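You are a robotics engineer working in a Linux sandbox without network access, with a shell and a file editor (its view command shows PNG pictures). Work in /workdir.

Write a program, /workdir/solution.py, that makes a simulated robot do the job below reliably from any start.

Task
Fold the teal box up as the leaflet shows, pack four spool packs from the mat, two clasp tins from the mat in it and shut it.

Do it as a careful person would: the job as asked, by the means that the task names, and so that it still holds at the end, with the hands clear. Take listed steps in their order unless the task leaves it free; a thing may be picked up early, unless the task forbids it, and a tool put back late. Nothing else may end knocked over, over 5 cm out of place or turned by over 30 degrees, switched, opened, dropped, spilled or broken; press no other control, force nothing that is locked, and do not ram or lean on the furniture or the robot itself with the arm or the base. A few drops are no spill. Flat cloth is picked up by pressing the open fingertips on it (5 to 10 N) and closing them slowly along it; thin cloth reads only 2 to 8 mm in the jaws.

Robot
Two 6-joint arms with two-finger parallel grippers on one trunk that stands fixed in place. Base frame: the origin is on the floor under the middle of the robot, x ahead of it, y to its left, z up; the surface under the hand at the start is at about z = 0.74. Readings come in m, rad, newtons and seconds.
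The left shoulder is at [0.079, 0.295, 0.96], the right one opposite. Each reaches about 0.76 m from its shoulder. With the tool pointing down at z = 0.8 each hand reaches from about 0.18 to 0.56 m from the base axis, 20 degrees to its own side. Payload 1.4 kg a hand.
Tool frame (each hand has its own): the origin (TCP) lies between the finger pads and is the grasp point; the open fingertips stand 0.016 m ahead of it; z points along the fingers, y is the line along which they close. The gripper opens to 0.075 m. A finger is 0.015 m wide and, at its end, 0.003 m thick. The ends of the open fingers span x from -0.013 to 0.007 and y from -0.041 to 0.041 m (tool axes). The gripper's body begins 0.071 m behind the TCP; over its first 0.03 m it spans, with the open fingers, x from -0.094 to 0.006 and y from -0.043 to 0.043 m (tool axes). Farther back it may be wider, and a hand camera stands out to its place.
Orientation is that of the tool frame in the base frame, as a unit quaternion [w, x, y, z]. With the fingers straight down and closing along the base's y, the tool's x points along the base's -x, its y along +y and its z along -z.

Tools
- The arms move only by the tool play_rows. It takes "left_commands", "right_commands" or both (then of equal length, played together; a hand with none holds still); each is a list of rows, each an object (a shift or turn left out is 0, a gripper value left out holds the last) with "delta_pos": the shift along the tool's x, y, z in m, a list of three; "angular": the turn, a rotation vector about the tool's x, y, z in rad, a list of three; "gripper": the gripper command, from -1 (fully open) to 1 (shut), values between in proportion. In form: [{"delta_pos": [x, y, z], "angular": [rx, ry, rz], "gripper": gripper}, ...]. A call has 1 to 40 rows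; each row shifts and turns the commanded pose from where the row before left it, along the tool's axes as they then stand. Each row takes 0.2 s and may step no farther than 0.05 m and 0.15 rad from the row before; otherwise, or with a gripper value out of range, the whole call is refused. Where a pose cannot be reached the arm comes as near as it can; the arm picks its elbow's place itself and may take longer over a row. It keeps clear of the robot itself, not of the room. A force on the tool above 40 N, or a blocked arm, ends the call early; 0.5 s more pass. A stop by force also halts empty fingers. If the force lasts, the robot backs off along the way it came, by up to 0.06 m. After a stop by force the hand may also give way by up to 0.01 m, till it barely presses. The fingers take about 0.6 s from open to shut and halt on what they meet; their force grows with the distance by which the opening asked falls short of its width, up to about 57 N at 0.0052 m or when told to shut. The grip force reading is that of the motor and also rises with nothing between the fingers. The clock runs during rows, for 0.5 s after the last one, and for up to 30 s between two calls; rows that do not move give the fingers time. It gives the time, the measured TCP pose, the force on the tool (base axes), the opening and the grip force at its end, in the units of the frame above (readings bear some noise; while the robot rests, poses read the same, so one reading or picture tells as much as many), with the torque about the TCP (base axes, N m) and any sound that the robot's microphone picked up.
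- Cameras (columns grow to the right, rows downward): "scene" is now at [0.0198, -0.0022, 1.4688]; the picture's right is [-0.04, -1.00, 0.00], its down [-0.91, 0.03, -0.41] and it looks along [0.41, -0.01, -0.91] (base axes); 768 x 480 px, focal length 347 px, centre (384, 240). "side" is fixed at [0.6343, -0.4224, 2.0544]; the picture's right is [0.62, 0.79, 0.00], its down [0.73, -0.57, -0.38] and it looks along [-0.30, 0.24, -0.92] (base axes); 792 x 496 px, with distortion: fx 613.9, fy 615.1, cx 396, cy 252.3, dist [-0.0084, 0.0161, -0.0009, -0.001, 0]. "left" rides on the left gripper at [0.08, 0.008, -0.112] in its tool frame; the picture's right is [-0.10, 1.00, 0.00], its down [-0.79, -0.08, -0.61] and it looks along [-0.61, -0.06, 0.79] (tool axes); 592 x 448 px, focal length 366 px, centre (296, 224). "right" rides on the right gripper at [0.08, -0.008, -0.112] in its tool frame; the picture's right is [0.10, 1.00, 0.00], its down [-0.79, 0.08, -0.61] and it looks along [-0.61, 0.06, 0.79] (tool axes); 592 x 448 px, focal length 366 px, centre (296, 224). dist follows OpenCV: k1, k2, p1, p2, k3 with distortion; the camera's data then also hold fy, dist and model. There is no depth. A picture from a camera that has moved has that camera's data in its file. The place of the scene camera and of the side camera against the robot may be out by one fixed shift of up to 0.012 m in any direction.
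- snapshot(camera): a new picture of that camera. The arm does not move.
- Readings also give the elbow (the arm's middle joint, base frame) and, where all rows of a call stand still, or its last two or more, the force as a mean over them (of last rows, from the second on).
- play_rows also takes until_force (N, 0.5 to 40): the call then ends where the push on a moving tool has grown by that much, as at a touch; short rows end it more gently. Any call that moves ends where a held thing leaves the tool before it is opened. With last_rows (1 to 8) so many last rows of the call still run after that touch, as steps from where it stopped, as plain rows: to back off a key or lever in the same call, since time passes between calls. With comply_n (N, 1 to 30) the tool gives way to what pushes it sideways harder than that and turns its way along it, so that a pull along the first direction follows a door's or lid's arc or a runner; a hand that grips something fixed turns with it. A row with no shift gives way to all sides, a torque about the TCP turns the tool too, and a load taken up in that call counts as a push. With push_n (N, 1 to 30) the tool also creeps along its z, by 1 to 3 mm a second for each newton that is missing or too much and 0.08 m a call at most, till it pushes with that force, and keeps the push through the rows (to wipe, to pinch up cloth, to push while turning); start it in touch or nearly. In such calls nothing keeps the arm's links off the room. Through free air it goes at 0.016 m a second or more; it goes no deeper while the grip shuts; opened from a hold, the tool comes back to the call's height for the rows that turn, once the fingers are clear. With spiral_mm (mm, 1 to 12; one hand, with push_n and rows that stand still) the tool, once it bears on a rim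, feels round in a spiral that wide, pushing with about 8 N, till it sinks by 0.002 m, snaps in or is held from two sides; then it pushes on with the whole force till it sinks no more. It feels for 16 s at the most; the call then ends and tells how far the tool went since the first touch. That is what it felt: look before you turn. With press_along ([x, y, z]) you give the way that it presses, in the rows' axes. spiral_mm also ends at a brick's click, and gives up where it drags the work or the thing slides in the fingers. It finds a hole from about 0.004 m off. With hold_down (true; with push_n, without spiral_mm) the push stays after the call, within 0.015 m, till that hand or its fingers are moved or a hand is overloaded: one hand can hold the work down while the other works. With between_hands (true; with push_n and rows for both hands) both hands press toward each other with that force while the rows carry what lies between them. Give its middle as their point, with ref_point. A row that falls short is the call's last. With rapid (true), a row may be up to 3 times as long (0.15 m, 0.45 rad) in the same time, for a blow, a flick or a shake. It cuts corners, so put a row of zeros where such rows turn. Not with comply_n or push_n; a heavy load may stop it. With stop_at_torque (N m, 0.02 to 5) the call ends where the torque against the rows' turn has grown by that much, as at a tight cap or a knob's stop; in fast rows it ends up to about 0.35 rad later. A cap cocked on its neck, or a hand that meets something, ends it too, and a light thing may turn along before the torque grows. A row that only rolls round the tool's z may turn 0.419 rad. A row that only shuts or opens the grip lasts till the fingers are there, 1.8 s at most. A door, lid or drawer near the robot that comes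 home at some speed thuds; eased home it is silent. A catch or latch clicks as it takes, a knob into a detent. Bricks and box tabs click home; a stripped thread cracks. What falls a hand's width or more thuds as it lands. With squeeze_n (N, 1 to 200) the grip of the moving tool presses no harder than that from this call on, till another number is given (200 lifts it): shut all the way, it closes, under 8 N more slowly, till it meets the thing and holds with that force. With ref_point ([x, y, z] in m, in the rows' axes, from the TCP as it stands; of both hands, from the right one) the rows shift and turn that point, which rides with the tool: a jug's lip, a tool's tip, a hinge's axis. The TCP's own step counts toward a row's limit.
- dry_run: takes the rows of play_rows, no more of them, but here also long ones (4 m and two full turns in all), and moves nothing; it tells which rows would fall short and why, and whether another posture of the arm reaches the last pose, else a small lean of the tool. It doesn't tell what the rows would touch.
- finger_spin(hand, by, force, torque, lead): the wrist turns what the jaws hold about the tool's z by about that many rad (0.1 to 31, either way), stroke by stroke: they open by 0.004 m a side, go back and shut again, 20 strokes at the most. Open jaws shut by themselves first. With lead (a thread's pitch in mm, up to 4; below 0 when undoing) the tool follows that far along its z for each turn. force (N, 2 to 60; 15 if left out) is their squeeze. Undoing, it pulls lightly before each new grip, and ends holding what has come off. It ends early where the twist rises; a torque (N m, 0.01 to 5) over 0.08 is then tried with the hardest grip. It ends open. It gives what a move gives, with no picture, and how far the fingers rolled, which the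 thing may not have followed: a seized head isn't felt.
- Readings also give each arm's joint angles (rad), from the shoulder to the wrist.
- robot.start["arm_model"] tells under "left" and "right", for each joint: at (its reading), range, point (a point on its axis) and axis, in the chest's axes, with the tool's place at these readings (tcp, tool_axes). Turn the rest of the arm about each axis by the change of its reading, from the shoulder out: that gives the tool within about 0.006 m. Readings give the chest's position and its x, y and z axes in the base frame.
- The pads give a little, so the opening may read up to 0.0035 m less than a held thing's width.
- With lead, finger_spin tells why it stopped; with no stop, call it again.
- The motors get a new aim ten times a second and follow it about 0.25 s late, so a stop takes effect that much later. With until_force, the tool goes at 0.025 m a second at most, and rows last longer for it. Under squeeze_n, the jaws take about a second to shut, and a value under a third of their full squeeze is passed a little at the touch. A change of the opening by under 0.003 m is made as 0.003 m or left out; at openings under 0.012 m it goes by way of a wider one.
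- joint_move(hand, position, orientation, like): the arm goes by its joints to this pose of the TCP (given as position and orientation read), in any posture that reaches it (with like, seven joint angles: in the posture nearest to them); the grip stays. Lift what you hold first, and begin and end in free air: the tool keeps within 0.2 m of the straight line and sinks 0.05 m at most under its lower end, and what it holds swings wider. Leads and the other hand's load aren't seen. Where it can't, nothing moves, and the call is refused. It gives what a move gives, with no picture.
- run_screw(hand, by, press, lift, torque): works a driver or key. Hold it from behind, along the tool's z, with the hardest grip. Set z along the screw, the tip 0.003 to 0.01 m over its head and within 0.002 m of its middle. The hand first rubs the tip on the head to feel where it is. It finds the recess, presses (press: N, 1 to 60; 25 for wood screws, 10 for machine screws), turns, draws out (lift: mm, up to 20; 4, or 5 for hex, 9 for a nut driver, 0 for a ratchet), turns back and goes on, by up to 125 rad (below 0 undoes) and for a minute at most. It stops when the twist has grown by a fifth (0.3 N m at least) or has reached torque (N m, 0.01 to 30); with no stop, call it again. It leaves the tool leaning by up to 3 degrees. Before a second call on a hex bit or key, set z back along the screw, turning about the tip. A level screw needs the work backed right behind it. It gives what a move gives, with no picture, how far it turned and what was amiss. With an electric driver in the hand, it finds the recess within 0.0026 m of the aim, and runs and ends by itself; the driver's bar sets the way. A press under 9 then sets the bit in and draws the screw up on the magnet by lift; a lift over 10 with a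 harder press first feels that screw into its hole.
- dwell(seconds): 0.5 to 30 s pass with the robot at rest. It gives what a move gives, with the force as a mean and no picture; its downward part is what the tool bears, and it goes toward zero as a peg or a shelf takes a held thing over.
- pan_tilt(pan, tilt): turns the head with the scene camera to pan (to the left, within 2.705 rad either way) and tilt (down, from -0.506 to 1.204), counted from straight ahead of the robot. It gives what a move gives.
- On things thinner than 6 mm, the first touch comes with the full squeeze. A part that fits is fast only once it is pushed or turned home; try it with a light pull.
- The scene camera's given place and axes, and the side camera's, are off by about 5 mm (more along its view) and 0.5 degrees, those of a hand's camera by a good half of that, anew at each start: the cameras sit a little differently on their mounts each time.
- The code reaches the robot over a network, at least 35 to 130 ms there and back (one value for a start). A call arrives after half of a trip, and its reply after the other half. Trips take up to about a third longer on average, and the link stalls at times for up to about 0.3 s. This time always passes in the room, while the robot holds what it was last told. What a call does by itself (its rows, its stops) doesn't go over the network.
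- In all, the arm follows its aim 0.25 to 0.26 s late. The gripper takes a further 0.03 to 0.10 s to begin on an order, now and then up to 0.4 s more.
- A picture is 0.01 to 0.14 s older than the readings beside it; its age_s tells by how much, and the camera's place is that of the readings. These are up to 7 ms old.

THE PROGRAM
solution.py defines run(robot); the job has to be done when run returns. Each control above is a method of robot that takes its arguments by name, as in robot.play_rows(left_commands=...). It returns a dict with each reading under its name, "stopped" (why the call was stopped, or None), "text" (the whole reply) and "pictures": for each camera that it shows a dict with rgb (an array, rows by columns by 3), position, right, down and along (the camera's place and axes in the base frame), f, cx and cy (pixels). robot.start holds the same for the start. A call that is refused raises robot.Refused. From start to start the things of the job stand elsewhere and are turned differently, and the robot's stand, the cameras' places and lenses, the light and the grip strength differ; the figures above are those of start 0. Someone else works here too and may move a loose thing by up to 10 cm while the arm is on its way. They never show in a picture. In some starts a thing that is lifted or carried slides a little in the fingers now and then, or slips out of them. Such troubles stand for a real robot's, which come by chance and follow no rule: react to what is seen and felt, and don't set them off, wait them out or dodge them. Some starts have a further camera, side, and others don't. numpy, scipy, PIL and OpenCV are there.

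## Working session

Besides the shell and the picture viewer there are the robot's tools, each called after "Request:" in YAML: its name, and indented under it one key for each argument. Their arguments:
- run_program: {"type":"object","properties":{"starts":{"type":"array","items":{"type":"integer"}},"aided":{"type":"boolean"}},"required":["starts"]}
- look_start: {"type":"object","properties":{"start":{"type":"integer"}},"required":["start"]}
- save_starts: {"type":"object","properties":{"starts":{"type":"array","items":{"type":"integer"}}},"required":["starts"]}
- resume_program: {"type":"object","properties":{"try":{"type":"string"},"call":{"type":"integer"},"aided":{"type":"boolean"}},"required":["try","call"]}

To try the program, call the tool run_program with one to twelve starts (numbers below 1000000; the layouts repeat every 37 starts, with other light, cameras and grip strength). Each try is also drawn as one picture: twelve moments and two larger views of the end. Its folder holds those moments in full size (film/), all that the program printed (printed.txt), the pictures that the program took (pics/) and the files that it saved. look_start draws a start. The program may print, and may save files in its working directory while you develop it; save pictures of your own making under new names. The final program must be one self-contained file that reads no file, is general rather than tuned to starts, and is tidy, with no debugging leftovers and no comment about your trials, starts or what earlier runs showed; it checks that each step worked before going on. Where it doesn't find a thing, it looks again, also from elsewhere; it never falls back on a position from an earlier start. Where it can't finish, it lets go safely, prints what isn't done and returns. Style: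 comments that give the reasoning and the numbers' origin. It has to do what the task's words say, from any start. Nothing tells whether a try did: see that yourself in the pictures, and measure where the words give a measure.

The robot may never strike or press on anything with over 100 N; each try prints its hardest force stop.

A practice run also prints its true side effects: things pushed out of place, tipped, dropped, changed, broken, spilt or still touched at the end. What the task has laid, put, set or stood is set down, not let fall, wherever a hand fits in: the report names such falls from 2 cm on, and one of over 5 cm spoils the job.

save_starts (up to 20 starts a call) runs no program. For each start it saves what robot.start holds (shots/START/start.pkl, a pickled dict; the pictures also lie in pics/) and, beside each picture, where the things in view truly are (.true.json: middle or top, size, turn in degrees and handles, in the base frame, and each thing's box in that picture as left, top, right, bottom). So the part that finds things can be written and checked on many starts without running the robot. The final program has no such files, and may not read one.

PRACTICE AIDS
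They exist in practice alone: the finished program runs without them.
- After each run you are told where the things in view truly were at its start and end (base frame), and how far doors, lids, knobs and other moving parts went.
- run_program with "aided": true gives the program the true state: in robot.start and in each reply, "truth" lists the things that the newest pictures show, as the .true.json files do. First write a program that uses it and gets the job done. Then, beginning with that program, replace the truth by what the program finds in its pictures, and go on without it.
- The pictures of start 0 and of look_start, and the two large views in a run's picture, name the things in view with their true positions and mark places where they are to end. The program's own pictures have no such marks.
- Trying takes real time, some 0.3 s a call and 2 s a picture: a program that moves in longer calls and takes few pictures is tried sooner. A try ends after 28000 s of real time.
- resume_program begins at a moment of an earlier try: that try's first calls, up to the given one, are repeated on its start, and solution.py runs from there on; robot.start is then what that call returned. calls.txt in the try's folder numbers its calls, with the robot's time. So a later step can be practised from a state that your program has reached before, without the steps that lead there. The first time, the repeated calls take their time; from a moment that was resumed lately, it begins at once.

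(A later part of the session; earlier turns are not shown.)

```bash
cd /workdir; cat src/p7*
```

```text
# -------------------------------------------------------------------- strokes

PAD = 0.003  # the fingertips stand this much farther apart than the opening reads
OPEN = WIDE + PAD
AXLE = np.array([0, BOARD / 2])
SINK = -0.004  # aiming this far into what is touched covers the error of the hand's height
GENTLY = 0.004  # m a row at touch-down; faster, the knock reads near the 40 N stop
# A crease yields at about 0.2 N m, a fresh one at half as much again. Held for 5 s, it then
# rests at 0.59 of the angle it was bent to: a right angle takes 152 degrees.
HOLD = 25  # rows


class Crease:
    """A hinge line on the table and how a hand stands to it, with its jaws closing across the line.

    Points and forces in the plane across it are (outward, up). A tilt lifts the outer finger.
    """

    def __init__(self, place, outward, length, way):
        self.origin, self.outward, self.length = np.r_[place, 0], np.r_[outward, 0], length
        self.axis, self.flip = cross(self.outward, UP), way.flip
        self.R = upright(self.axis * way.flip, way.lean)

    def space(self, vector):
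        return self.outward * vector[0] + UP * vector[1]

    def jaws(self, inner, outer, on_inner=(0, 0), on_outer=(0, 0), shut=None):
        """Both fingertips and the force that each is to give; shut: a span to ask for instead of theirs."""
        across, a, b = np.subtract(outer, inner), self.space(on_inner), self.space(on_outer)
        gap = max(0, (np.hypot(*across) if shut is None else shut) - PAD)
        return Aim(self.origin + self.space(inner + across / 2), turn(self.axis, bearing(across)) @ self.R, gap,
                   wrench(a + b, cross(self.space(across / 2), b - a)))

    def finger(self, outer, tilt, force=(0, 0), span=PAD):
        """Only the outer fingertip works."""
        return self.jaws(outer - span * ray(tilt), outer, on_outer=force)

    def pinch(self, depth, tilt, span, height=SINK, press=0, pull=0, share=1, shut=None):
        """The inner fingertip presses on the card, depth inside the hinge."""
        inner, force = np.array([-depth, BOARD + height + 0.002 * max(0, ray(tilt)[1])]), np.array([-pull, -press])
        return self.jaws(inner, inner + span * ray(tilt), force * (1 + share) / 2, force * (1 - share) / 2, shut)

    def astride(self, tilt, radius, span=PAD, press=0):
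        """The panel lies between the fingers and along them, their tips at a radius from the hinge."""
        along, half = ray(90 + tilt), ray(tilt) * span / 2
        middle, force = AXLE + radius * along, -press * (along + (0, 1)) / 4
        return self.jaws(middle - half, middle + half, force, force)

    def tips(self, hand):
        """Where the inner and the outer fingertip are."""
        p, R, gap, _ = hand.pose()
        half = -self.flip * R[:, 1] * (gap + PAD) / 2
        return [np.array([(tip - self.origin) @ self.outward, tip[2]]) for tip in (p - half, p + half)]

    def measure(self, hand):
        """Depth, tilt and span, as pinch takes them."""
        inner, outer = self.tips(hand)
        return -inner[0], bearing(outer - inner), np.hypot(*(outer - inner))


def land(hand, crease, depth, span, press, over=0):
    """Set the inner fingertip on the card and the outer one on the table; gives depth and tilt."""
    tilt = -np.degrees(BOARD / span)
    hand.come(crease.pinch(depth, tilt, span, 0.035 + over))
    hand.go([crease.pinch(depth, tilt, span, 0.008)], speed=0.01)
    depth -= crease.measure(hand)[0] - depth  # friction leaves the tips some mm off; now that can be read
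    hand.go([crease.pinch(depth, tilt, span), crease.pinch(depth, tilt, span, press=press, share=0.3)], speed=GENTLY)
    return crease.measure(hand)[0], tilt


def let_go(hand, crease, press):
    depth, tilt, span = crease.measure(hand)
    depth = max(depth, 0)
    hand.relax()
    hand.go([crease.pinch(depth, tilt * 0.8, min(OPEN, span + 0.025), press=press / 3),
             crease.pinch(depth + 0.004, tilt / 2, OPEN, 0.004), crease.pinch(depth + 0.008, 0, OPEN, 0.012),
             crease.pinch(depth + 0.008, 0, OPEN, 0.06)], closing=0.012, turning=0.14, squeeze_n=200)


def prise(hand, crease, span, press, squeeze, pull, shut_by, top):
    """Lift a flat panel by friction on its cut edge, while the inner fingertip keeps the card down."""
    depth, tilt = land(hand, crease, span - crease.length - 0.0065, span, press)
    shut = depth + crease.length - shut_by
    hand.go([crease.pinch(depth, tilt, span, press=press, pull=pull, share=0.3, shut=shut)] * 3,
            closing=0.005, squeeze_n=squeeze)
    depth, _, span = crease.measure(hand)
    hand.go([crease.pinch(depth, t, span, press=press, pull=pull, shut=shut) for t in np.arange(tilt + 1, top, 1.3)],
            closing=1, squeeze_n=squeeze)


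def crack(hand, crease):
    """Take a fresh crease over its peak; the long pinch bears more before the edge slips."""
    prise(hand, crease, min(OPEN, crease.length + 0.03), press=19, squeeze=14, pull=4, shut_by=0.012, top=15)
    let_go(hand, crease, 19)


def lift(hand, crease, angle, top=42):
    """With the inner fingertip in the crease itself, the panel turns with the hand like a gripped bar."""
    rise = crease.length * ray(max(angle, 5))
    # The squeeze is only as hard as the inner fingertip's friction bears, till the panel rises against it.
    press, squeeze = (19, 14) if angle < 4 else (15, 12)
    depth, tilt = land(hand, crease, 0.01, crease.length + 0.017, press, rise[1])
    grip = {'pull': 3.5, 'shut': rise[0] - 0.005}
    hand.go([crease.pinch(depth, tilt, crease.length + 0.017, press=press, share=0.6, **grip)] * 3,
            closing=0.0045, squeeze_n=squeeze)
    depth, _, span = crease.measure(hand)
    aims = [crease.pinch(depth, t, span, press=np.interp(t, (12, 36), (press, 11)), **grip)
            for t in np.linspace(tilt, top, 20)[1:]]
    hand.go(aims + aims[-1:] * 8, closing=1, squeeze_n=squeeze)
    let_go(hand, crease, 11)


def overbend(hand, crease, radius, top):
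    """Holding the upright panel by its faces, lay it over inward and come back."""
    aims = [crease.astride(t, radius, press=5) for t in np.linspace(0, top, 14)]
    hand.go(aims + aims[-1:] * HOLD, turning=0.11)
    hand.go([crease.astride(top / 2, radius, press=2), crease.astride(0, radius + 0.002),
             crease.astride(0, radius + 0.004, 0.043), crease.astride(0, crease.length + 0.025, 0.043)],
            speed=0.02, turning=0.12, closing=0.012)


def erect(hand, crease, angle, top):
    """Shut the jaws round a slanting panel while rising: its edge rides up the outer finger."""
    out, up = crease.length * ray(angle)
    overlap, span = min(0.026, up - 0.001), out + 0.02
    height = up - 0.001 - overlap
    hand.come(crease.pinch(0.008, -2, span, 0.03 + up))
    hand.go([crease.pinch(0.008, -2, span, height + 0.008)], speed=0.01)
    depth = 0.016 - crease.measure(hand)[0]
    hand.go([crease.pinch(depth, -2, span, height - 0.001, press=0 if height > 0 else 3)], speed=0.003)
    aims = []
    for now in np.r_[np.arange(span - 0.004, 0.004, -0.0035), PAD]:
        edge = crease.length * ray(max(angle, bearing((now - PAD, overlap))))
        outer = min(edge[0] + BOARD / 2, (out + now) / 2 + 0.002)
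        aims.append(crease.pinch(now - outer, -2, now, edge[1] - overlap - 0.007, press=4, share=0))
    hand.go(aims, closing=1, squeeze_n=200)
    overbend(hand, crease, crease.length - overlap - 0.003, top)


def take_upright(hand, crease, radius, squeeze=200):
    hand.come(crease.astride(0, crease.length + 0.025, 0.048))
    hand.go([crease.astride(0, radius, 0.048), crease.astride(0, radius)], closing=0.012, squeeze_n=squeeze)


def outer_panel(name, state, tries):
    """The next step for a side wall, a wing or the flap."""
    angle, panel = state[name], PANELS[name]
    line = panel.hinge[:2], panel.outward[:2], {'wall': WALL, 'wing': WING, 'flap': FLAP}[name.split()[-1]]
    # The flap only has to lead into the box; it gets its last bend as the lid shuts.
    full = 22 if name == 'flap' else 61 + (2 * tries if angle > 60 else 0)

    def stroke(hand):
        crease, top = Crease(*line, hand.way), hand.way.spot
        if angle < 4 and tries % 2:
            crack(hand, crease)
        elif angle < 17:  # any flatter, and the jaws of erect jam on the edge
            lift(hand, crease, angle)
        elif angle < 58:
            erect(hand, crease, angle, top)
        else:
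            take_upright(hand, crease, crease.length / 2)
            overbend(hand, crease, crease.length / 2, top)

    # Where no hand reaches the full bend, a part of it at least gives a wall to carry the box by.
    tops = [(0, full), (0.5, 25)] if 17 <= angle < 58 and name.endswith('wall') else [(0, full)]
    ways = [Way(cost + abs(lean) / 200, flip, lean, top) for cost, top in tops for flip in (1, -1)
            for lean in (0, 15, 30, -12)[:4 if angle < 17 else 3]]
    leaves = {name: angle + 16 if angle < 17 else 0.59 * (90 + full)}
    if angle >= 17:  # a side wall's ears meet the flat panels beside them and are bent back a little
        leaves.update({ear: -8 for ear in HINGED if PANELS[ear].parent == name})
    return Step(name, stroke, [ways], EITHER_HAND, leaves)


def pin_ways(spots, state):
    """Shut fingers that press on one of these spots, from any side that the box leaves free."""
    card, ways = cKDTree(box_points(state)), []
    for spot, heading, lean in product(spots, range(0, 360, 60), (12, 30)):
        aim = Aim(np.array(spot), upright(np.r_[ray(heading), 0], lean), 0)
        centres, radii = hand_in_space(aim)
        if (card.query(centres)[0] - radii)[centres[:, 2] > spot[2] + 0.015].min() > 0.006:
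            ways.append(Way(lean / 600, spot=aim))
    return ways


def pin(hand, aim, press):
    hand.come(raised(aim, 0.08))
    hand.go([raised(aim, 0.008)], speed=0.012)
    hand.go([raised(aim, SINK), raised(aim, SINK)._replace(push=wrench(-UP * press))], speed=GENTLY)


def unpin(hand):
    aim = hand.aim._replace(push=NO_PUSH)
    hand.go([aim, raised(aim, 0.08)], speed=0.02)


def fold_ear(name, state, tries):
    """Grip the ear by its faces and roll the wrist, while the other hand keeps the blank from turning."""
    end, which, _ = name.split()
    s, t = ENDS[end], 1 if which == 'front' else -1
    corner, wall, angle = np.array([s * SIDE_HINGE, t * EAR_HINGE, BOARD / 2]), state[end + ' wall'], state[name]
    top = 153 + (4 * tries if angle > 60 else 0)

    def stroke(hand, helper):
        flip, lean = hand.way.flip, hand.way.lean

        def on_ear(wall, angle, gap=0, height=0, torque=0):
            tilt = turn(Y * -s, wall)
            up, inward = tilt @ X * s, tilt @ UP
            along = Y * t * ray(angle)[0] + inward * ray(angle)[1]
            # The fingers widen toward the tool's -x; that side has to stay clear of the wall.
            p = corner + up * (0.029 + height) + along * (0.05 if flip > 0 else 0.043)
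            R = np.array([along * flip, cross(-up, along * flip), -up]).T @ turn(Y, -lean)
            return Aim(p, R, gap, wrench((0, 0, 0), cross(Y * t, inward) * torque))

        hand.come(on_ear(wall, angle, 0.04, 0.045))
        pin(helper, helper.way.spot, 11)
        hand.go([on_ear(wall, angle, 0.04)] + [on_ear(wall, angle)] * 2, closing=0.012, squeeze_n=200)
        aims = [on_ear(87, a, torque=0.25) for a in np.arange(top, angle, -6)[::-1]]
        hand.go(aims + aims[-1:] * HOLD, turning=0.12)
        hand.go([on_ear(87, a) for a in np.linspace(top, 90, 8)] + [on_ear(87, 90, 0.025), on_ear(87, 90, 0.025, 0.045)],
                turning=0.14, closing=0.012)
        unpin(helper)

    grips = [Way(0.02 * (flip < 0) + lean / 400, flip, lean) for flip in (1, -1) for lean in (0, 10, 20)]
    spots = [(x, y, BOARD) for x in (-0.055, 0.055) for y in (0.175, 0.12, -0.19, -0.27)
             if np.hypot(x - corner[0], y - corner[1]) > 0.095]
    return Step(name, stroke, [grips, pin_ways(spots, state)], EITHER_WAY_ROUND, {name: 0.59 * top})


# The front is a chain of three panels. Its strokes are made from outside by a hand that leans
# far out (LOW), so that its finger gets under the card and the edge slides along it.
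LOW = -50
FRONT = TOP_HINGE - FRONT_HINGE
FRONT_WAYS = [Way(0, -1, 20), Way(0.1, -1, 8), Way(0.1, -1, 30)]
RIGHT_AND_LEFT, LEFT_AND_RIGHT = [('right', 'left')], [('left', 'right')]


def crease_wall_top(state):
    """A fresh crease of the wall top would not yield later. One hand prises up the inner wall with
    its fingertip just behind that crease; the other gets under the edge and takes it further."""
    length = INNER_END - TOP_HINGE

    def stroke(hand, helper):
        own = Crease((-0.02, TOP_HINGE), (0, 1), length, hand.way)
        beside = Crease((0.052, TOP_HINGE), (0, 1), length, helper.way)

        def free(tip):
            return beside.finger(np.array(tip), LOW, span=0.025)

        def under(angle, share):
            tip = AXLE + length * ray(angle) + BOARD / 2 * ray(angle - 90) - 0.013 * ray(max(angle, 90 + LOW))
            return beside.finger(tip, LOW, share * 4.7 * ray(angle + 90), 0.025)

        helper.come(free((0.11, 0.07)))
        prise(hand, own, OPEN, press=17, squeeze=12, pull=3, shut_by=0.01, top=17)
        helper.go([free((0.075, 0.02)), free((0.066, 0.006))])
        helper.go([free((0.052, 0.006)), under(20, 0), under(24, 0.7)], speed=0.008)
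        depth, _, span = own.measure(hand)
        helper.go([under(30, 1)], partner=own.pinch(depth + 0.003, 17, span + 0.007, press=17, pull=1),
                  speed=0.008, closing=1, squeeze_n=200)
        helper.go([under(angle, 1.1) for angle in np.linspace(33, 56, 7)] + [under(56, 1.1)] * 15)
        helper.go([under(45, 0.5), under(25, 0), free((0.075, 0.012)), free((0.11, 0.09))])
        depth = own.measure(hand)[0]
        hand.go([own.pinch(depth, 0, OPEN, 0.002), own.pinch(depth, 0, OPEN, 0.07)])

    return Step('wall top', stroke, [FRONT_WAYS, [Way(0, -1, 0), Way(0.1, -1, 15)]], RIGHT_AND_LEFT,
                {'front wall': state['front wall'], 'wall top': 28, 'inner wall': 0})


BRACE_WAYS = [Way(0, -1, 24), Way(0.05, -1, 33), Way(0.1, -1, 12)]


def brace(hand):
    """One fingertip pins the base, the other keeps the near wall from being pushed open."""
    crease = Crease((-SIDE_HINGE, -0.035), (-1, 0), WALL, hand.way)
    hand.come(crease.pinch(0.051, 0, OPEN, 0.085))
    hand.go([crease.pinch(0.051, 0, OPEN, 0.008)], speed=0.012)
    hand.go([crease.pinch(0.051, 3, OPEN), crease.pinch(0.051, 3, OPEN, press=16)], speed=GENTLY)
    depth = crease.measure(hand)[0]
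    hand.go([crease.pinch(depth, 3, depth + PAD, press=16)])
    return crease


def unbrace(hand, crease):
    depth = crease.measure(hand)[0]
    clear = crease.pinch(depth, 0, OPEN, 0.004)
    back = -clear.R[:, 2] * (1, 1, 0)
    hand.go([crease.pinch(depth, 0, OPEN, -0.002), clear, clear._replace(p=clear.p + UP * 0.07 + back * 0.03),
             clear._replace(p=clear.p + UP * 0.09 + back * 0.12)], closing=0.012)


def fold_front_over(state):
    """One finger sweeps the whole front up against the ears, and the wall top on over them."""
    start, length = state['front wall'], INNER_END - TOP_HINGE
    bent = state['wall top'] + state['inner wall']

    def tip(wall, top):
        return (AXLE + FRONT * ray(wall) + length * ray(wall + top) + 0.004 * ray(wall + top - 90)
                - 0.0137 * ray(max(wall + top, 90 + LOW)))

    def stroke(hand, helper):
        crease = Crease((-0.02, FRONT_HINGE), (0, 1), FRONT, hand.way)
        braced = brace(helper)
        first = np.array([tip(start, bent)[0], max(0.006, tip(start, bent)[1] - 0.01)])
        hand.come(crease.finger(first + (0.06, 0.08), LOW, span=0.025))
        hand.go([crease.finger(first + shift, LOW, span=0.025) for shift in ((0.04, 0.01), (0.025, 0), (0, 0))])
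        stages = [(15, bent + 18, 4), (40, bent + 20, 3.5), (65, bent + 20, 3.5), (88, bent + 20, 3.5),
                  (90, max(60, bent + 20), 5), (90, 80, 6), (90, 97, 6), (90, 108, 6.5)]
        last, trim = (start, bent), np.zeros(2)
        for *angles, force in (stage for stage in stages if stage[0] > start):
            hand.go([crease.finger(tip(wall, top), LOW, force * ray(wall + top + 90) + trim, 0.025 if wall < 30 else PAD)
                     for wall, top in np.linspace(last, angles, 4)[1:]], closing=0.01)
            # The creases' forces are only roughly known; what is missing shows as a lag of the finger.
            last, trim = angles, np.clip(trim + 120 * (tip(*angles) - crease.tips(hand)[1]), -2, 2)
        hand.go([crease.finger(tip(*last), LOW, 6.5 * ray(sum(last) + 90) + trim)] * 15)
        hand.go([crease.finger(tip(88, 70), LOW, 3 * ray(250)), crease.finger(tip(70, 60), LOW, 2 * ray(220)),
                 crease.finger(tip(50, 52), LOW), crease.finger(tip(50, 52) + (0.04, 0.03), LOW)])
        unbrace(helper, braced)

    return Step('front wall', stroke, [FRONT_WAYS, BRACE_WAYS], LEFT_AND_RIGHT,
                {'front wall': 52, 'wall top': 56, 'inner wall': 5})


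def squeeze_home(hand, crease):
    """The tabs scrape over the base into their slots: squeeze at the very bottom till both click."""
    before = hand.clicks()
    for inner, tilt, push in (((-0.03, 0.018), -10, (5, -3)), ((-0.031, 0.01), -4, (4, -3))):
        outer = inner + ray(tilt) * (BOARD / 2 - inner[0]) / ray(tilt)[0]
        hand.go([crease.jaws(inner, outer, push, (-4, 0))], speed=0.006, closing=0.007)
    out = crease.tips(hand)[1][0]
    for spans in [(0.024, 0.019, 0.015, 0.012, 0.009, PAD, PAD)] + [(0.009, 0.012, 0.015, 0.009, PAD)] * 3:
        for span in spans if hand.clicks() < before + 2 or spans[0] > 0.02 else ():
            aim = crease.jaws((out - max(span, 0.01), 0.009), (out, 0.009), shut=span)._replace(push=wrench(-UP * 3))
            hand.go([aim] * 3, squeeze_n=200)
    # Wide open, lest an inner wall that did not catch hooks on the finger.
    aim = aim._replace(gap=0.065, push=NO_PUSH)
    hand.go([aim, raised(aim, 0.09)])


def tuck_front(state):
    """The outer finger stands the front wall up, the inner one folds the inner wall down over the ears."""
    start = min(state['front wall'], 66)

    def tip(wall):
        return AXLE + FRONT * ray(wall) + BOARD / 2 * ray(wall - 90) - 0.012 * ray(max(wall, 90 + LOW))

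    def stroke(hand, helper):
        crease = Crease((0, FRONT_HINGE), (0, 1), FRONT, hand.way)
        braced = brace(helper)
        first = np.maximum(tip(start) - (0, 0.008), 0.006)
        hand.come(crease.finger(first + (0.05, 0.08), LOW, span=OPEN))
        hand.go([crease.finger(first + shift, LOW, span=OPEN) for shift in ((0.04, 0.03), (0.025, 0), (0, 0))])
        trim = np.zeros(2)
        for walls in (np.linspace(start, 70, 4), np.linspace(70, 86, 4)):
            hand.go([crease.finger(tip(wall), LOW, 4.4 * ray(wall + 90) + trim, OPEN) for wall in walls[1:]])
            trim = np.clip(trim + 150 * (tip(walls[-1]) - crease.tips(hand)[1]), -3, 3)
        lift_by = trim[1]
        # slope: of the inner wall, below level. Past 90 the front wall would lever the ears inward.
        for slope, wall, force in ((-30, 87, 0), (-15, 87, 1), (0, 88, 3), (15, 89, 6), (30, 90, 7), (45, 90, 7)):
            ridge = AXLE + FRONT * ray(wall) - (INNER_HINGE - TOP_HINGE) * ray(min(slope, 5))
            inner = ridge - np.interp(slope, (0, 56), (0.03, 0.034)) * ray(slope) + BOARD / 2 * ray(90 + slope)
            across, normal = ray(np.interp(slope, (-25, 0, 30, 60), (LOW, -36, -24, -12))), ray(wall - 90)
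            outer = inner + across * ((AXLE - inner) @ normal + BOARD / 2) / (across @ normal)
            on_inner = force * ray(slope - 90)
            # The outer finger gives what is then missing of the front crease's 0.2 N m.
            on_outer = max(0, (0.2 - inner[0] * on_inner[1] + inner[1] * on_inner[0]) / max(0.03, outer[1]))
            on_outer = -on_outer * normal * np.interp(slope, (0, 55), (1, 0.7)) + (0, lift_by)
            hand.go([crease.jaws(inner, outer, on_inner, on_outer)], closing=0.007)
            lift_by = np.clip(lift_by + 150 * (outer - crease.tips(hand)[1])[1], -6, 3)
        unbrace(helper, braced)
        squeeze_home(hand, crease)

    return Step('inner wall', stroke, [FRONT_WAYS, BRACE_WAYS], LEFT_AND_RIGHT,
                {'front wall': 90, 'wall top': 84, 'inner wall': 96})


def seat_front(state):
    """For an inner wall that is down but has not caught."""
    def stroke(hand):
        crease = Crease((0, FRONT_HINGE), (0, 1), FRONT, hand.way)
        hand.come(crease.jaws((-0.048, 0.085), (0.015, 0.085)))
        hand.go([crease.jaws((-0.048, 0.02), (0.015, 0.018))], speed=0.01)
        squeeze_home(hand, crease)

    ways = [Way(lean / 300, flip, lean) for flip in (1, -1) for lean in (10, 20)]
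    return Step('tabs', stroke, [ways], EITHER_HAND, {'front wall': 90, 'wall top': 84, 'inner wall': 96})


def lid_end(wall, lid):
    """Where the lid ends, seen from the back wall's hinge."""
    return AXLE + (-FRONT_HINGE - LID_HINGE) * ray(wall) + LID * ray(wall + lid)


def raise_back_wall(state):
    """Lift the lid by its flap while the other hand pins the base: the back wall's crease bears the most."""
    def stroke(hand, helper):
        crease = Crease((-0.02, -FRONT_HINGE), (0, -1), FLAP, hand.way)

        def holding(wall, tilt, radius=0.022, span=PAD, share=1):
            middle, half = lid_end(wall, wall / 10) + radius * ray(90 + tilt), ray(tilt) * span / 2
            return crease.jaws(middle - half, middle + half, *[share * 0.7 * ray(wall + 90)] * 2)

        start, tilt = state['back wall'], np.clip(state['flap'] - 90, -12, 10)
        hand.come(holding(start, tilt, 0.07, 0.05, 0))
        pin(helper, helper.way.spot, 11)
        hand.go([holding(start, tilt, span=0.05, share=0), holding(start, 0, share=0)], closing=0.012, squeeze_n=200)
        aims = [holding(wall, np.interp(wall, (35, 88), (10, 38))) for wall in np.linspace(start, 88, 23)]
        hand.go(aims + aims[-1:] * 15)
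        hand.go([holding(75, 45), holding(62, 30, share=0.3), holding(52, 25, share=0),
                 holding(52, 25, span=0.043, share=0), holding(52, 25, 0.075, 0.043, 0)], closing=0.012)
        unpin(helper)

    spots = [(x, y, BOARD) for x in (-0.04, 0.04) for y in (0, 0.025)]
    grips = [Way(0, 1, 22), Way(0.05, 1, 10), Way(0.05, 1, 32)]
    return Step('back wall', stroke, [grips, pin_ways(spots, state)], RIGHT_AND_LEFT,
                {'back wall': 35, 'lid': 0, 'flap': state['flap']})


def slide(state, target):
    """Take the box to a pose by an upright side wall; a flat blank is dragged, and cannot be turned."""
    here, there = frame_of(state), Frame(*target)
    walls = [s for end, s in ENDS.items() if state[end + ' wall'] > 58]

    def moved(aim, share):
        between = Frame(*(pose_of(state) + (target - pose_of(state)) * share))
        return here.inward(between.outward(aim))

    def carry(hand):
        s, y = hand.way.spot
        crease = Crease((s * SIDE_HINGE, y), (s, 0), WALL, hand.way)
        hand.come(crease.astride(0, 0.075, 0.04))
        hand.go([crease.astride(0, 0.032, 0.04), crease.astride(0, 0.032)], closing=0.01, squeeze_n=25)
        hand.go([moved(crease.astride(0, 0.032), share) for share in np.linspace(0.2, 1, 5)], speed=0.012, turning=0.05)
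        hand.go([moved(crease.astride(0, radius, 0.034), 1) for radius in (0.032, 0.08)], closing=0.01, squeeze_n=200)

    def drag(hand):
        # The fingertips hold on card a little better than card holds on the table, and need that much push.
        aim, course = raised(hand.way.spot, SINK), here.R.T @ (there.origin - here.origin)
        push = wrench(12 * (0.5 * course / max(np.linalg.norm(course), 0.001) - UP))
        pin(hand, hand.way.spot, 12)
        hand.go([moved(aim, share)._replace(push=push) for share in (0, 0.5, 1, 1)], speed=0.008)
        unpin(hand)

    leaves = dict(zip(('x', 'y', 'yaw'), target))
    if walls:
        ways = [Way(lean / 300 + abs(y), flip, lean, (s, y)) for s in walls for y in (0, -0.035, 0.035)
                for flip in (1, -1) for lean in (0, 22)]
        return Step('carry', carry, [ways], EITHER_HAND, leaves)
    spots = [(x, -0.06, BOARD) for x in (-0.04, 0.04)]
    return Step('drag', drag, [pin_ways(spots, state)], EITHER_HAND, leaves)


def shut_lid(state, packed):
    """One finger sweeps the lid over from behind and then backs the box. The other hand keeps the box
    from sliding till the lid leans over it, then leads the flap inside and presses the lid down."""
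    start = state['back wall'] + state['lid']
    rest = min(packed, key=lambda item: (item.kind is not PACK, abs(item.y) > 0.03, item.x))

    def stroke(hand, helper):
        back = Crease((-0.01, -FRONT_HINGE), (0, -1), LID, hand.way)
        front = Crease((0, FRONT_HINGE), (0, 1), LID, helper.way)

        def behind(angle, force, off=0):
            """angle: of the lid, from where it lay flat. The back wall yields first, up to its stop."""
            wall, slope = min(90, angle - max(0, angle - 50) * 0.2), np.interp(angle, (35, 90, 150), (65, 68, 58))
            along, short = max(angle, slope), np.interp(angle, (100, 155), (0.022, 0.06))
            tip = lid_end(wall, angle - wall) - short * ray(along) + (0.005 + off) * ray(along - 90)
            return back.finger(tip, slope - 90, force * ray(angle + 90))

        def backing(out, up, force=0):
            return back.finger(np.array([out, up]), -15, (-force, 0))

        def on_lid(slope, short, off=0):
            """slope: of the lid, above level."""
            return (-2 * FRONT_HINGE, WALL + 0.002) + (LID - short) * ray(slope) + (0.002 + off) * ray(slope + 90)

        def on_flap(slope, flap, radius, force, press=1, off=0):
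            outer = on_lid(slope, 0, -0.002) + radius * ray(slope - flap) + (0.002 + off) * ray(slope - flap + 90)
            return front.jaws(on_lid(slope, 0.016, off), outer, press * ray(slope - 90), force * ray(slope - flap - 90))

        def pressing(slope, force):
            return front.jaws(on_lid(slope, 0.016), on_lid(slope, 0.016) + 0.05 * ray(-13), (0, -force))

        trim = np.zeros(3)

        def lead(aim, backed=None, gain=0.5):
            helper.go([aim._replace(p=aim.p + trim)], partner=None if backed is None else backing(0.006, 0.035, backed),
                      speed=0.007, closing=0.006)
            trim[:] = np.clip(trim + gain * (aim.p - helper.pose().p), -0.012, 0.012)

        if start < 115:
            top = Crease((rest.x, rest.y + 0.008), (0, 1), LID, helper.way)
            pin(helper, top.finger(np.array([0, rest.foot + rest.kind.height]), -40), 9)
        hand.come(behind(start + 8, 0, 0.09))
        hand.go([behind(start, 0, 0.03), behind(start, 0)])
        hand.go([behind(angle, 1.5 if angle < 100 else 2.5) for angle in np.arange(130, start - 6, -5)[::-1]]
                or [hand.aim])
        if start < 115:
            aim = helper.aim._replace(push=NO_PUSH)
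            helper.go([aim._replace(p=aim.p + shift) for shift in ((0, 0, 0), (0, 0.045, 0.035), (0, 0.15, 0.06))],
                      speed=0.02)
        hand.go([behind(angle, 2.5) for angle in (134, 138, 143)])
        near = on_flap(32, 68, 0.028, 0, 0, 0.012)
        helper.come(near._replace(p=near.p + (0, 0.03, 0.03)))
        lead(near)
        lead(on_flap(31, 70, 0.028, 0, 0.7))
        hand.go([Aim(hand.aim.p + (0, -0.02, 0.025), hand.aim.R), backing(0.03, 0.09), backing(0.02, 0.035),
                 backing(0.007, 0.035)])
        # The flap's edge clears the inner wall only from 98 degrees on; past 115 it would stay bent too far.
        for slope, flap, radius, force in ((29, 85, 0.028, 1.5), (26, 100, 0.028, 3), (22, 108, 0.028, 4),
                                           (18, 108, 0.028, 4), (14, 106, 0.025, 4), (11, 102, 0.02, 3)):
            lead(on_flap(slope, flap, radius, force), 0.7 * force)
        lead(pressing(10, 1.5), 2)
        for slope, force in ((6, 2), (2, 3), (0, 5), (0, 8)):
            lead(pressing(slope, force), 3, 0.3)
        helper.go([helper.aim] * HOLD)
        aim = helper.aim._replace(push=NO_PUSH)
        helper.go([aim, raised(aim, 0.04)], speed=0.004)
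        hand.go([backing(0.03, 0.035), backing(0.04, 0.12)], speed=0.008)

    sweeps = [Way(0, 1, 22), Way(0.05, 1, 10), Way(0.05, 1, 32)]
    return Step('lid', stroke, [sweeps, [Way(0, -1, 13), Way(0.05, -1, 3), Way(0.05, -1, 25)]], RIGHT_AND_LEFT,
                {'back wall': 89, 'lid': 92, 'flap': 87})
```

```bash
cd /workdir; sed -n 200,275p src/p5*; cat src/p8* src/p9*
```

```text
    def back_off(self):
        """After a stroke went wrong: let go, and draw the fingers out the way they point."""
        for side, arm in self.arms.items():
            p, R = arm.pose()[:2]
            if p[2] < TABLE + 0.2:
                arm.settle()
                arm.gap = arm.opening
                for aim in (Aim(p, R, min(WIDE, arm.opening + 0.03)), Aim(p - R[:, 2] * 0.04 + UP * 0.01, R),
                            Aim(p - R[:, 2] * 0.05 + UP * 0.06, R)):
                    try:
                        self.rig.go({side: [aim]}, squeeze_n=200)
                    except Setback:
                        continue

    # Keeping track of the box

    def look(self, expected=None):
        """Park and fit the box anew; expected: the angles that the last stroke was to leave."""
        before, self.box = self.box, {**self.box, **(expected or {})}
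        moved = {name: before[name] for name in expected or () if name in PANELS}
        self.park([before])
        for pan in (self.pan, *HEAD_PANS):
            if pan != self.pan:
                self.turn_head(pan)
            view = self.head_view()
            state = refit_box(view, self.box, moved)
            if view.overlap(state)[0] < 0.85:
                found = search_box(view, state, state['yaw'] + np.array([-40, -20, 0, 20, 40]))
                state = min(state, refit_box(view, found or state, {name: before[name] for name in HINGED}),
                            key=lambda fit: misfit_of(view, fit))
            if pan != self.pan:
                self.turn_head(self.pan)
            if view.overlap(state)[0] > 0.7:
                self.box = state
                self.find_items(view)
                return view
        raise GiveUp('the box is not to be seen')

    def box_shift(self):
        """How far the box is from where it was, seen past the arms."""
        view = self.head_view()
        view.crop_to(frame_of(self.box).place(box_points(self.box)), 48)
        found = fit_box(view, self.box, {'x': 0.03, 'y': 0.03, 'yaw': 10}, (8, 8, 8, 4, 4, 2, 2))
        return np.hypot(found['x'] - self.box['x'], found['y'] - self.box['y'])

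    # Calibration

    def sighting_postures(self, arm, count):
        """Postures, as unlike as may be, from which the hand camera sees many corners of the blank."""
        chance, n = np.random.default_rng(0), 8000
        p = np.c_[chance.uniform(0.25, 0.6, n), self.box['y'] + chance.uniform(-0.3, 0.5, n),
                  TABLE + chance.uniform(0.075, 0.15, n)]
        R = (Rotation.from_rotvec(chance.uniform(-0.75, 0.75, (n, 3)) * (1, 1, 0))
             * Rotation.from_rotvec(chance.uniform(-np.pi, np.pi, (n, 1)) * UP)).as_matrix() @ upright(-X)
        q, balls = arm.rough(p, R), hand_balls(0)
        centres = p[:, None] + balls[:, :3] @ R.transpose(0, 2, 1)
        # As yet the hand may be 0.03 from where it is thought to be.
        free = (np.minimum(self.room(centres) - 0.035, centres[..., 2] - TABLE - 0.065) - balls[:, 3]).min(axis=1) > 0
        corners = frame_of(self.box).place(np.vstack([np.pad(panel.outline[panel.cut], ((0, 0), (0, 1)))
                                                      for panel in PANELS.values()]))
        seen = (corners - (p + R @ (LENS_PLACE[arm.side] - UP * TIP))[:, None]) @ (R @ LENS_AXES[arm.side])
        across, down = (seen[..., k] / np.maximum(seen[..., 2], 0.001) for k in (0, 1))
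        in_view = ((abs(across) < 0.75) & (down > -0.56) & (down < np.minimum(0.2, 0.8 * abs(across) - 0.2))
                   & (seen[..., 2] < 0.45)).sum(axis=1) * (free & (joint_slack(q) > 0.15))
        q, weights = q[in_view >= min(14, in_view.max() * 0.7)], np.array([2, 2, 2, 1, 1, 0.7])
        chosen = [q[np.linalg.norm(q[:, 4:], axis=1).argmin()]]
        while len(chosen) < count:
            chosen.append(q[cdist(q * weights, np.array(chosen) * weights).min(axis=1).argmax()])
        for k in range(1, count):  # on to the nearest each time
            chosen[k:] = sorted(chosen[k:], key=lambda posture: abs(posture - chosen[k - 1]).max())
        return chosen

    def calibrate(self, arm):
        """Fit the arm's errors to where its camera is found to be, over the flat blank."""
        def sight(q, picture, cells):


# -------------------------------------------------------------------- packing

# Three rows on the base, from the back. The fingers fit beside each place, the wings and the flap pass
# outside them. The rows are close, so a pack is lowered a little ahead of its place and shoved back.
PLACES = [Item(kind, x, y, 0, BOARD) for kind, y in ((PACK, -0.057), (PACK, -0.01), (TIN, 0.042)) for x in (0.04, -0.04)]
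SHOVE = {PACK.name: 0.008, TIN.name: 0}
OVER_ITEMS, OVER_WALLS = 0.046, 0.069  # heights of a carried item's foot: 0.012 over what it passes
LEANS = (0, 8, 16, 24, 32, 40, 47)

# heading: where the hand's camera points. The lean is the same all the way, so the item stays level.
Stance = namedtuple('Stance', 'margin item heading')
Transfer = namedtuple('Transfer', 'score side lean start end')


def grip_on(item, heading, lean, gap, height=0):
    R = upright(np.r_[ray(heading), 0], lean)
    return Aim(np.array([item.x, item.y, TABLE + item.foot + 0.007 + height]) + R[:, 2] * (0.007, 0.007, 0), R, gap)


def loading():
    """Only ever planned, so that the box is slid to where one hand reaches all its places."""
    def stroke(hand):
        frame = Frame(0, 0, 0)
        for place in PLACES:
            hand.go([frame.inward(grip_on(place, 90 * hand.way.flip, hand.way.lean, 0.06, up)) for up in (0, 0.075)])

    ways = [Way(lean / 200, flip, lean) for flip in (1, -1) for lean in LEANS[:4]]
    return Step('packing', stroke, [ways], EITHER_HAND, {})


def ahead_of(bench, item):
    """Where an item that is to lie here gets lowered."""
    if item.foot != BOARD:
        return item
    x, y = ray(bench.box['yaw'] + 90) * SHOVE[item.kind.name]
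    return item._replace(x=item.x + x, y=item.y + y)


def carry_aims(bench, lean, start, end):
    """As low as may be, so that an item that slips does not fall far."""
    swing, goal, aims = (end.heading - start.heading + 180) % 360 - 180, ahead_of(bench, end.item), []
    for k in np.linspace(0, 1, 9):
        x, y = np.add(np.multiply(start.item[1:3], 1 - k), np.multiply(goal[1:3], k))
        height = OVER_WALLS if bench.from_base(np.array([x, y, TABLE])) < 0.08 else OVER_ITEMS
        aims.append(grip_on(goal._replace(x=x, y=y, foot=0), start.heading + swing * k, lean, 0, height))
    return aims


class Packer:
    """Finds out, for the table as it is now, how an item can get into the box."""

    def __init__(self, bench):
        self.bench = bench
        self.card = cKDTree(frame_of(bench.box).place(box_points(bench.box)))
        self.stowed = list(map(bench.on_table, bench.packed))

    def margin(self, side, aims, held):
        reach = joint_slack(self.bench.arms[side].rough(*map(np.array, list(zip(*aims))[:2]))).min() / 0.12
        if reach <= 0:
            return reach
        centres, radii = (np.concatenate(part) for part in zip(*map(hand_in_space, aims)))
        # The fingers are meant to come close to the base and to the table; the rest of the hand is not.
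        high = centres[:, 2] > TABLE + 0.022
        room = np.min([self.bench.room(centres, held), np.where(high, self.card.query(centres)[0], 1),
                       np.where(radii > 0.012, centres[:, 2] - TABLE - MAT, 1)]
                      + [from_item(item, centres) for item in self.stowed], axis=0)
        return min(reach, ((room - radii).min() + 0.002) / 0.008)

    def stances(self, side, lean, item, held):
        """The two best ways for a hand to stand to an item, or to the place where it is to lie."""
        free = item.kind is TIN and (item is held or item.foot != BOARD)
        gap, found = min(WIDE, item.kind.width + (0.02 if item is held else 0.008)), []
        for heading in item.yaw + (np.arange(0, 360, 20) if free else np.array([90, -90])):
            aims = [grip_on(item, heading, lean, gap, height) for height in (0, 0.075)]
            found.append(Stance(self.margin(side, aims, held), item, heading))
        return sorted((stance for stance in found if stance.margin > 0), key=lambda stance: -stance.margin)[:2]

    def transfer(self, item, goals, held=None):
        """The best way to take an item to one of these places, or None."""
        options = [Transfer(worth(min(start.margin, end.margin)) - lean / 200, side, lean, start, end)
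                   for side, lean in product(SIDES, LEANS) for start in self.stances(side, lean, item, held or item)
                   for goal in goals for end in self.stances(side, lean, goal, held or item)]
        for option in sorted(options, key=lambda option: -option.score):
            aims = [aim._replace(gap=item.kind.width) for aim in carry_aims(self.bench, *option[2:])]
            if self.margin(option.side, aims, held or item) > 0.1:
                return option
        return None

    def places_for(self, item):
        """The free places in the hindmost row that is not full, if that row is for its kind."""
        free = [place for place in PLACES
                if all(np.hypot(place.x - other.x, place.y - other.y) > 0.03 for other in self.bench.packed)]
        own = [place for place in free if place.kind is item.kind]
        return [self.bench.on_table(place) for place in own if place.y == own[0].y]

    def stopover(self, item, least):
        """A transfer to a free spot from which one of the hands can take the item on into the box."""
        bench = self.bench
        spots = np.array([(x, y, TABLE) for x, y in product(np.arange(0.28, 0.6, 0.02), np.arange(-0.2, 0.26, 0.02))])
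        low = spots + UP * 0.01
        clear = np.min([bench.room(low, item) - 0.055, self.card.query(low)[0] - 0.07, bench.from_base(spots) - 0.07,
                        spots[:, 0] - bench.edge - 0.04, abs(bench.from_mat(spots)) - 0.025], axis=0) > 0
        for x, y, _ in sorted(spots[clear], key=lambda spot: np.hypot(spot[0] - 0.25, spot[1]))[:24:3]:
            for yaw in (90, 60, 120)[:1 if item.kind is TIN else 3]:
                there = item._replace(x=x, y=y, yaw=yaw, foot=bench.foot_at(x, y))
                first = self.transfer(item, [there])
                second = first and self.transfer(there, self.places_for(item), item)
                if second and min(first.score, second.score) > least:
                    return first
        return None

    def next_transfer(self):
        """Packs before tins, as they lie behind them; the easiest first."""
        for kind, _ in ORDER:
            items = sorted((item for item in self.bench.items if item.kind is kind), key=lambda item: item.x)
            direct = [option for item in items for option in [self.transfer(item, self.places_for(item))] if option]
            best = max(direct, key=lambda option: option.score, default=None)
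            if best and best.score > 0.2:
                return best
            for item in items:
                option = self.stopover(item, best.score + 0.15 if best else -1)
                if option:
                    return option
            if best:
                return best
        return None


def move_item(bench, transfer):
    _, side, lean, start, end = transfer
    arm, kind = bench.arms[side], start.item.kind

    def go(aims, **options):
        bench.rig.go({side: aims}, **options)

    def lower(item, heading, gap, **options):
        """Gives the item shifted by what the hand was found to be off, just above the others."""
        go([grip_on(item, heading, lean, gap, 0.036)], speed=0.01, **options)
        miss = 0.7 * (arm.pose().p - arm.goal.p)
        item = item._replace(x=item.x - miss[0], y=item.y - miss[1], foot=item.foot - miss[2])
        go([grip_on(item, heading, lean, gap, height) for height in (0.03, 0)], speed=0.006, **options)
        return item

    def check_grip():
        if abs(arm.opening - kind.width + 0.001) > 0.006:
            raise Setback(f'the {kind.name} is not squarely in the jaws')

    def set_down(stance):
        ahead = ahead_of(bench, stance.item)
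        item = lower(ahead, stance.heading, 0, carrying=True)
        item = item._replace(x=item.x + stance.item.x - ahead.x, y=item.y + stance.item.y - ahead.y)
        go([grip_on(item, stance.heading, lean, 0)], speed=0.004, carrying=True)
        arm.gap = arm.opening
        aim = grip_on(item, stance.heading, lean, min(WIDE, arm.opening + 0.009))
        go([aim] * 3 + [raised(aim, 0.075)], speed=0.012, squeeze_n=200)

    over = grip_on(start.item, start.heading, lean, WIDE, 0.04)
    bench.travel(side, arm.solve(over._replace(p=over.p - over.R[:, 2] * 0.04)), WIDE)
    bench.rig.sync(side)
    seen, contrast = pinpoint(bench.hand_view(arm, bench.picture(side), arm.links()), start.item, 0.016)
    if contrast < kind.least:
        raise Setback(f'the {kind.name} is no longer where it was')
    start = start._replace(item=seen, heading=start.heading + (seen.yaw - start.item.yaw) * (kind is PACK))
    go([grip_on(lower(seen, start.heading, min(WIDE, kind.width + 0.02)), start.heading, lean, 0)] * 4,
       closing=1, squeeze_n=20)
    check_grip()
    try:
        go(carry_aims(bench, lean, start, end), speed=0.018, carrying=True)
        check_grip()
        set_down(end)
    except Setback:
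        if arm.opening > 0.02 and arm.gap == 0:  # still held: put it back rather than let it fall
            p, R = arm.pose()[:2]
            here = Stance(0, seen._replace(x=p[0], y=p[1]), bearing(R[:, 0]))
            go(carry_aims(bench, lean, here, start), speed=0.012, carrying=True)
            set_down(start)
        raise


# -------------------------------------------------------------------- the job

WALLS, WINGS = ([f'{end} {part}' for end in ENDS] for part in ('wall', 'wing'))
EARS = [f'{end} {which} ear' for which in ('front', 'back') for end in ENDS]


def perform(bench, step, choice, wary):
    cast = []
    cast += [Hand(bench, side, way, cast, wary) for side, way in zip(choice.cast, choice.ways)]
    try:
        step.stroke(*cast)
        done = True
    except Setback as setback:
        print(f'{step.name}: {setback}')
        bench.back_off()
        done = False
    bench.look(step.leaves if done or any(hand.worked for hand in cast) else None)
    return done or any(hand.worked for hand in cast)


def keep_at(bench, due, what):
    """Do the steps that due(state, tries) lists, in any order, till it lists none.

    tries counts for each step how often in a row it has been done to little avail.
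    """
    tries, slides, wary = Counter(), 0, True
    for _ in range(60):
        steps = due(bench.box, tries)
        if not steps:
            return
        if max(tries.values(), default=0) > 9:
            break
        step, choice = plan(bench, steps, may_move=slides < 4)
        if choice.cast is None:
            break
        before = bench.box
        wary = perform(bench, step, choice, wary)
        slides = slides + 1 if step not in steps else 0
        if wary and step in steps:
            gained = sum(bench.box[name] - before[name] for name, angle in step.leaves.items() if angle >= 0)
            tries[step.name] = 0 if gained > 8 and before.get(step.name, 90) < 60 else tries[step.name] + 1
            if gained < 2.5:
                bench.misses.append((step.name, choice))
    raise GiveUp(what)


def calibrate(bench):
    """Has to be done anew if the blank was moved meanwhile."""
    for arm in bench.arms.values():
        for _ in range(3):
            before = pose_of(bench.box)
            fits = bench.calibrate(arm)
            bench.look()
            if fits and remoteness(pose_of(bench.box), before) < 0.005:
                break
        else:
            raise GiveUp(f'the {arm.side} arm cannot be calibrated')


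def raise_sides(bench):
    """They cannot be bent again once the ears are in, and the front only locks if they stand well."""
    keep_at(bench, lambda state, tries: [outer_panel(name, state, tries[name]) for name in WALLS
                                         if state[name] < 85 - 1.5 * tries[name]], 'the side walls are not up')


def fold_ears(bench):
    keep_at(bench, lambda state, tries: [fold_ear(name, state, tries[name]) for name in EARS
                                         if state[name] < 82 - 3 * tries[name]], 'the ears are not folded in')


def lock_front(bench):
    def due(state, tries):
        wall, top, inner = (state[name] for name in ('front wall', 'wall top', 'inner wall'))
        if wall > 80 and top + inner > 155:
            locked = bench.rig.heard.count('click') >= 2 or tries['tabs'] >= 2
            return [] if locked and wall > 85 and top + inner > 168 else [seat_front(state)]
        if top < 20 and wall < 20:
            return [crease_wall_top(state)]
        return [tuck_front(state) if top > 45 - 4 * tries['front wall'] else fold_front_over(state)]

    keep_at(bench, due, 'the front wall is not locked')


def crease_lid(bench):
    """The wings and the flap can only be bent while the table backs the lid."""
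    keep_at(bench, lambda state, tries: [outer_panel(name, state, tries[name]) for name in WINGS + ['flap']
                                         if state[name] < (52 if name == 'flap' else 85 - tries[name])],
            'the wings and the flap are not folded')


def raise_back(bench):
    keep_at(bench, lambda state, tries: [raise_back_wall(state)] if state['back wall'] < 25 else [],
            'the back wall is not up')


def pack(bench):
    for _ in range(40):
        if len(bench.packed) == len(PLACES):
            return
        step, choice = plan(bench, [loading()], may_move=True)
        if choice.cast is None:
            break
        if step.name != 'packing':
            perform(bench, step, choice, False)
            continue
        transfer = Packer(bench).next_transfer()
        if transfer is None:
            bench.misses += [(step.name, choice)] * 3
            bench.look()
            continue
        try:
            move_item(bench, transfer)
            if transfer.end.item.foot == BOARD:
                bench.packed.append(bench.in_box(transfer.end.item))
        except Setback as setback:
            print(f'{transfer.start.item.kind.name}: {setback}')
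            bench.back_off()
        bench.look()
    raise GiveUp(f'only {len(bench.packed)} of the {len(PLACES)} items are packed')


def shut(bench):
    def due(state, tries):
        down = state['back wall'] > 80 and state['back wall'] + state['lid'] > 174
        return [] if down else [shut_lid(state, bench.packed)]

    keep_at(bench, due, 'the lid is not shut')


STAGES = [Bench.survey, calibrate, raise_sides, fold_ears, lock_front, crease_lid, raise_back, pack, shut]


def run(robot):
    bench = Bench(robot)
    try:
        for stage in STAGES:
            stage(bench)
        print('The box is folded, packed and shut.')
    except (GiveUp, Setback, robot.Refused) as reason:
        bench.back_off()
        print(f'Not done: {reason}.')
```

```bash
cd /workdir; cat src/p4*; cat dev/lg.sh; ls runs | tail -8; grep -n "ITEM" runs/102_start9/log.txt | head -8; grep -n "ITEM" runs/102_start4/log.txt | head -8
```

```text
# ---------------------------------------------------------------------- items

MAT, MAT_HALF = 0.005, np.array([0.088, 0.135])  # its thickness and half sides


def pinkness(rgb):
    """About 0.4 on the spools' thread, 0.1 at most on all else."""
    r, g, b = np.moveaxis(rgb.astype(np.float32), -1, 0)
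    return np.maximum(r - g, 0) / (r + g + b + 30)


def lightness(rgb):
    """A logarithm, so that contrasts are the same in sun and shade."""
    return np.log(rgb.astype(np.float32).mean(axis=-1) + 20)


def spool_marks(along):
    """Points on the upper side of a pack's two spools (0.029 across, side by side along x)."""
    return [(middle + 0.0135 * np.sin(a), y, 0.0145 + 0.0135 * np.cos(a))
            for middle in (-0.0145, 0.0145) for a in (-0.9, -0.3, 0.3, 0.9) for y in along]


def border_marks(x, y, z):
    """Points along a rectangle of these half sides."""
    return [(a * x, b * y, z) for s in (-1, 1) for k in (-0.7, 0, 0.7) for a, b in ((s, k), (k, s))]


# A thing is told by a feature that is high at some marks on it and low at others: a pack by the
# thread that shows on both sides of its 0.019 band, a tin by the 0.028 x 0.016 label on its grey
# round lid. It is gripped across its width, along x. least is half of its usual contrast.
Kind = namedtuple('Kind', 'name width length height rounding feature high low least')
PACK = Kind('spool pack', 0.058, 0.044, 0.029, 0, pinkness, spool_marks((-0.0125, 0.0125)),
            spool_marks((-0.006, 0.006)) + [(x, y, 0.022) for x in (-0.035, 0.035) for y in (-0.0125, 0.0125)] * 2, 0.045)
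TIN = Kind('clasp tin', 0.043, 0.043, 0.023, 0.0215, lightness, border_marks(0.0115, 0.0058, 0.023),
           border_marks(0.0172, 0.0112, 0.023), 0.25)
DARK_MAT = Kind('mat', *MAT_HALF * 2, MAT, 0, lightness,
                *([mark for off in (0.003, 0.01) for mark in border_marks(*MAT_HALF + s * off, 0)] for s in (1, -1)), 0)
Item = namedtuple('Item', 'kind x y yaw foot')


def from_item(item, points):
    kind, local = item.kind, (points - (item.x, item.y, TABLE + item.foot)) @ turn(UP, item.yaw)
    beyond = np.maximum(abs(local[..., :2]) - (kind.width / 2, kind.length / 2) + kind.rounding, 0)
    return np.maximum(np.hypot(beyond[..., 0], beyond[..., 1]) - kind.rounding, local[..., 2] - kind.height)


def match(view, kind, xs, ys, yaws, foot):
    """Contrast between a kind's high and low marks, for each turn and place."""
    distance = np.linalg.norm(view.place - (xs.mean(), ys.mean(), TABLE))
    image = cv2.GaussianBlur(kind.feature(view.rgb), (0, 0), 0.001 * view.f / distance)
    scores = []
    for yaw in yaws:
        high, low = (np.array([view.from_above(image, xs + x, ys + y, foot + z)
                               for x, y, z in np.array(marks) @ turn(UP, yaw).T]) for marks in (kind.high, kind.low))
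        scores.append(high.mean(axis=0) - low.mean(axis=0) - low.std(axis=0) - 0.25 * high.std(axis=0))
    return np.array(scores)


def pinpoint(view, item, within):
    """The item's best fit near where it was thought to be, and its contrast there."""
    for reach, turns in ((within, 18), (within / 4, 6)):
        steps = np.linspace(-1, 1, 13)
        xs, ys, yaws = item.x + steps * reach, item.y + steps * reach, item.yaw + steps[::2] * turns
        scores = match(view, item.kind, xs, ys, yaws, item.foot)
        k, i, j = np.unravel_index(scores.argmax(), scores.shape)
        item = item._replace(x=xs[i], y=ys[j], yaw=yaws[k])
    return item, scores.max()


def find(view, kind, count, xs, ys, foot_at, taken=()):
    """Up to count things of a kind, best first, but none where one is taken already."""
    yaws = np.arange(0, 180, 15)
    scores = match(view, kind, xs, ys, yaws, MAT)
    best, found = scores.max(axis=0), []
    for other in taken:
        best[np.hypot(xs[:, None] - other.x, ys - other.y) < 0.036] = -1
    for _ in range(count + 2):
        i, j = np.unravel_index(best.argmax(), best.shape)
        found.append(pinpoint(view, Item(kind, xs[i], ys[j], yaws[scores[:, i, j].argmax()], foot_at(xs[i], ys[j])), 0.008))
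        best[np.hypot(xs[:, None] - xs[i], ys - ys[j]) < 0.036] = -1
    return [item for item, score in sorted(found, key=lambda fit: -fit[1])[:count] if score > kind.least]
#!/bin/bash
# lg.sh run [from-regex] [to-regex]: log without travel lines
sed -n "/${2:-STAGE raise_sides}/,/${3:-STEPS}/p" /workdir/runs/$1/log.txt | grep -v -E "^[0-9]+ [0-9]+s travel" | sed -E 's/^([0-9]+) [0-9]+s ([a-z_]+):[0-9]+<[a-zA-Z_<>]+:[0-9]+/\1 \2/; s/\| items.*//' | cut -c1-${W:-140}
099_start9
100_start0
101_start0
102_start0
102_start13
102_start4
102_start9
103_start0
794:ITEM spool pack left 0 s=1.15 [ 0.368  0.168 84.     0.005] 174.0 -> [ 0.28 -0.   90.    0.  ] 180
808:ITEM spool pack right 0 s=0.98 [ 0.28   0.002 88.     0.   ] 178.0 -> [ 0.353 -0.297 28.78   0.003] -61.22035383964322
822:ITEM spool pack left 0 s=1.15 [ 0.37   0.26  92.     0.005] 182.0 -> [ 0.28 -0.   90.    0.  ] 180
836:ITEM spool pack right 0 s=0.96 [ 0.28   0.003 90.     0.   ] 180.0 -> [ 0.284 -0.337 27.292  0.003] -62.70821465716823
850:ITEM spool pack left 40 s=0.81 [ 0.457  0.166 94.     0.005] 184.0 -> [ 0.263 -0.295 27.265  0.003] 117.26521596329728
864:ITEM spool pack left 47 s=0.29 [ 0.459  0.26  86.     0.005] 176.0 -> [ 0.333 -0.259 27.573  0.003] 117.5725546655197
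874:ITEM spool pack left 47 s=0.27 [ 0.459  0.26  86.     0.005] 176.0 -> [ 0.333 -0.259 27.51   0.003] 117.51041874490733
884:ITEM spool pack left 47 s=0.29 [ 0.459  0.26  86.     0.005] 176.0 -> [ 0.332 -0.259 27.574  0.003] 117.57383114591974
528:ITEM spool pack right 0 s=0.70 [ 0.323  0.131 81.     0.005] -9.0 -> [ 0.346 -0.299 29.557  0.003] -60.442513114108976
542:ITEM spool pack right 24 s=0.58 [ 0.411  0.124 90.     0.005] 180.0 -> [ 0.276 -0.338 29.65   0.003] 119.65024325159024
556:ITEM spool pack left 47 s=0.49 [ 0.418  0.218 82.     0.005] 172.0 -> [ 0.322 -0.258 29.707  0.003] 119.7073785071506
566:ITEM spool pack right 24 s=0.87 [ 0.385  0.145 83.     0.005] 173.0 -> [ 0.323 -0.258 29.614  0.003] 119.6137164215068
580:ITEM spool pack left 0 s=1.15 [ 0.329  0.223 88.     0.005] 178.0 -> [ 0.28 -0.   90.    0.  ] 180
594:ITEM spool pack right 0 s=0.56 [ 0.283  0.003 90.     0.   ] 180.0 -> [ 0.253 -0.298 29.774  0.003] 119.77369259585338
608:ITEM clasp tin left 32 s=0.33 [ 0.499  0.12  90.     0.005] 230.0 -> [ 0.296 -0.213 29.906  0.003] 119.90598412159987
622:ITEM clasp tin left 0 s=1.15 [ 0.506  0.214 86.     0.005] 86.0 -> [ 0.28 -0.   90.    0.  ] 430
```

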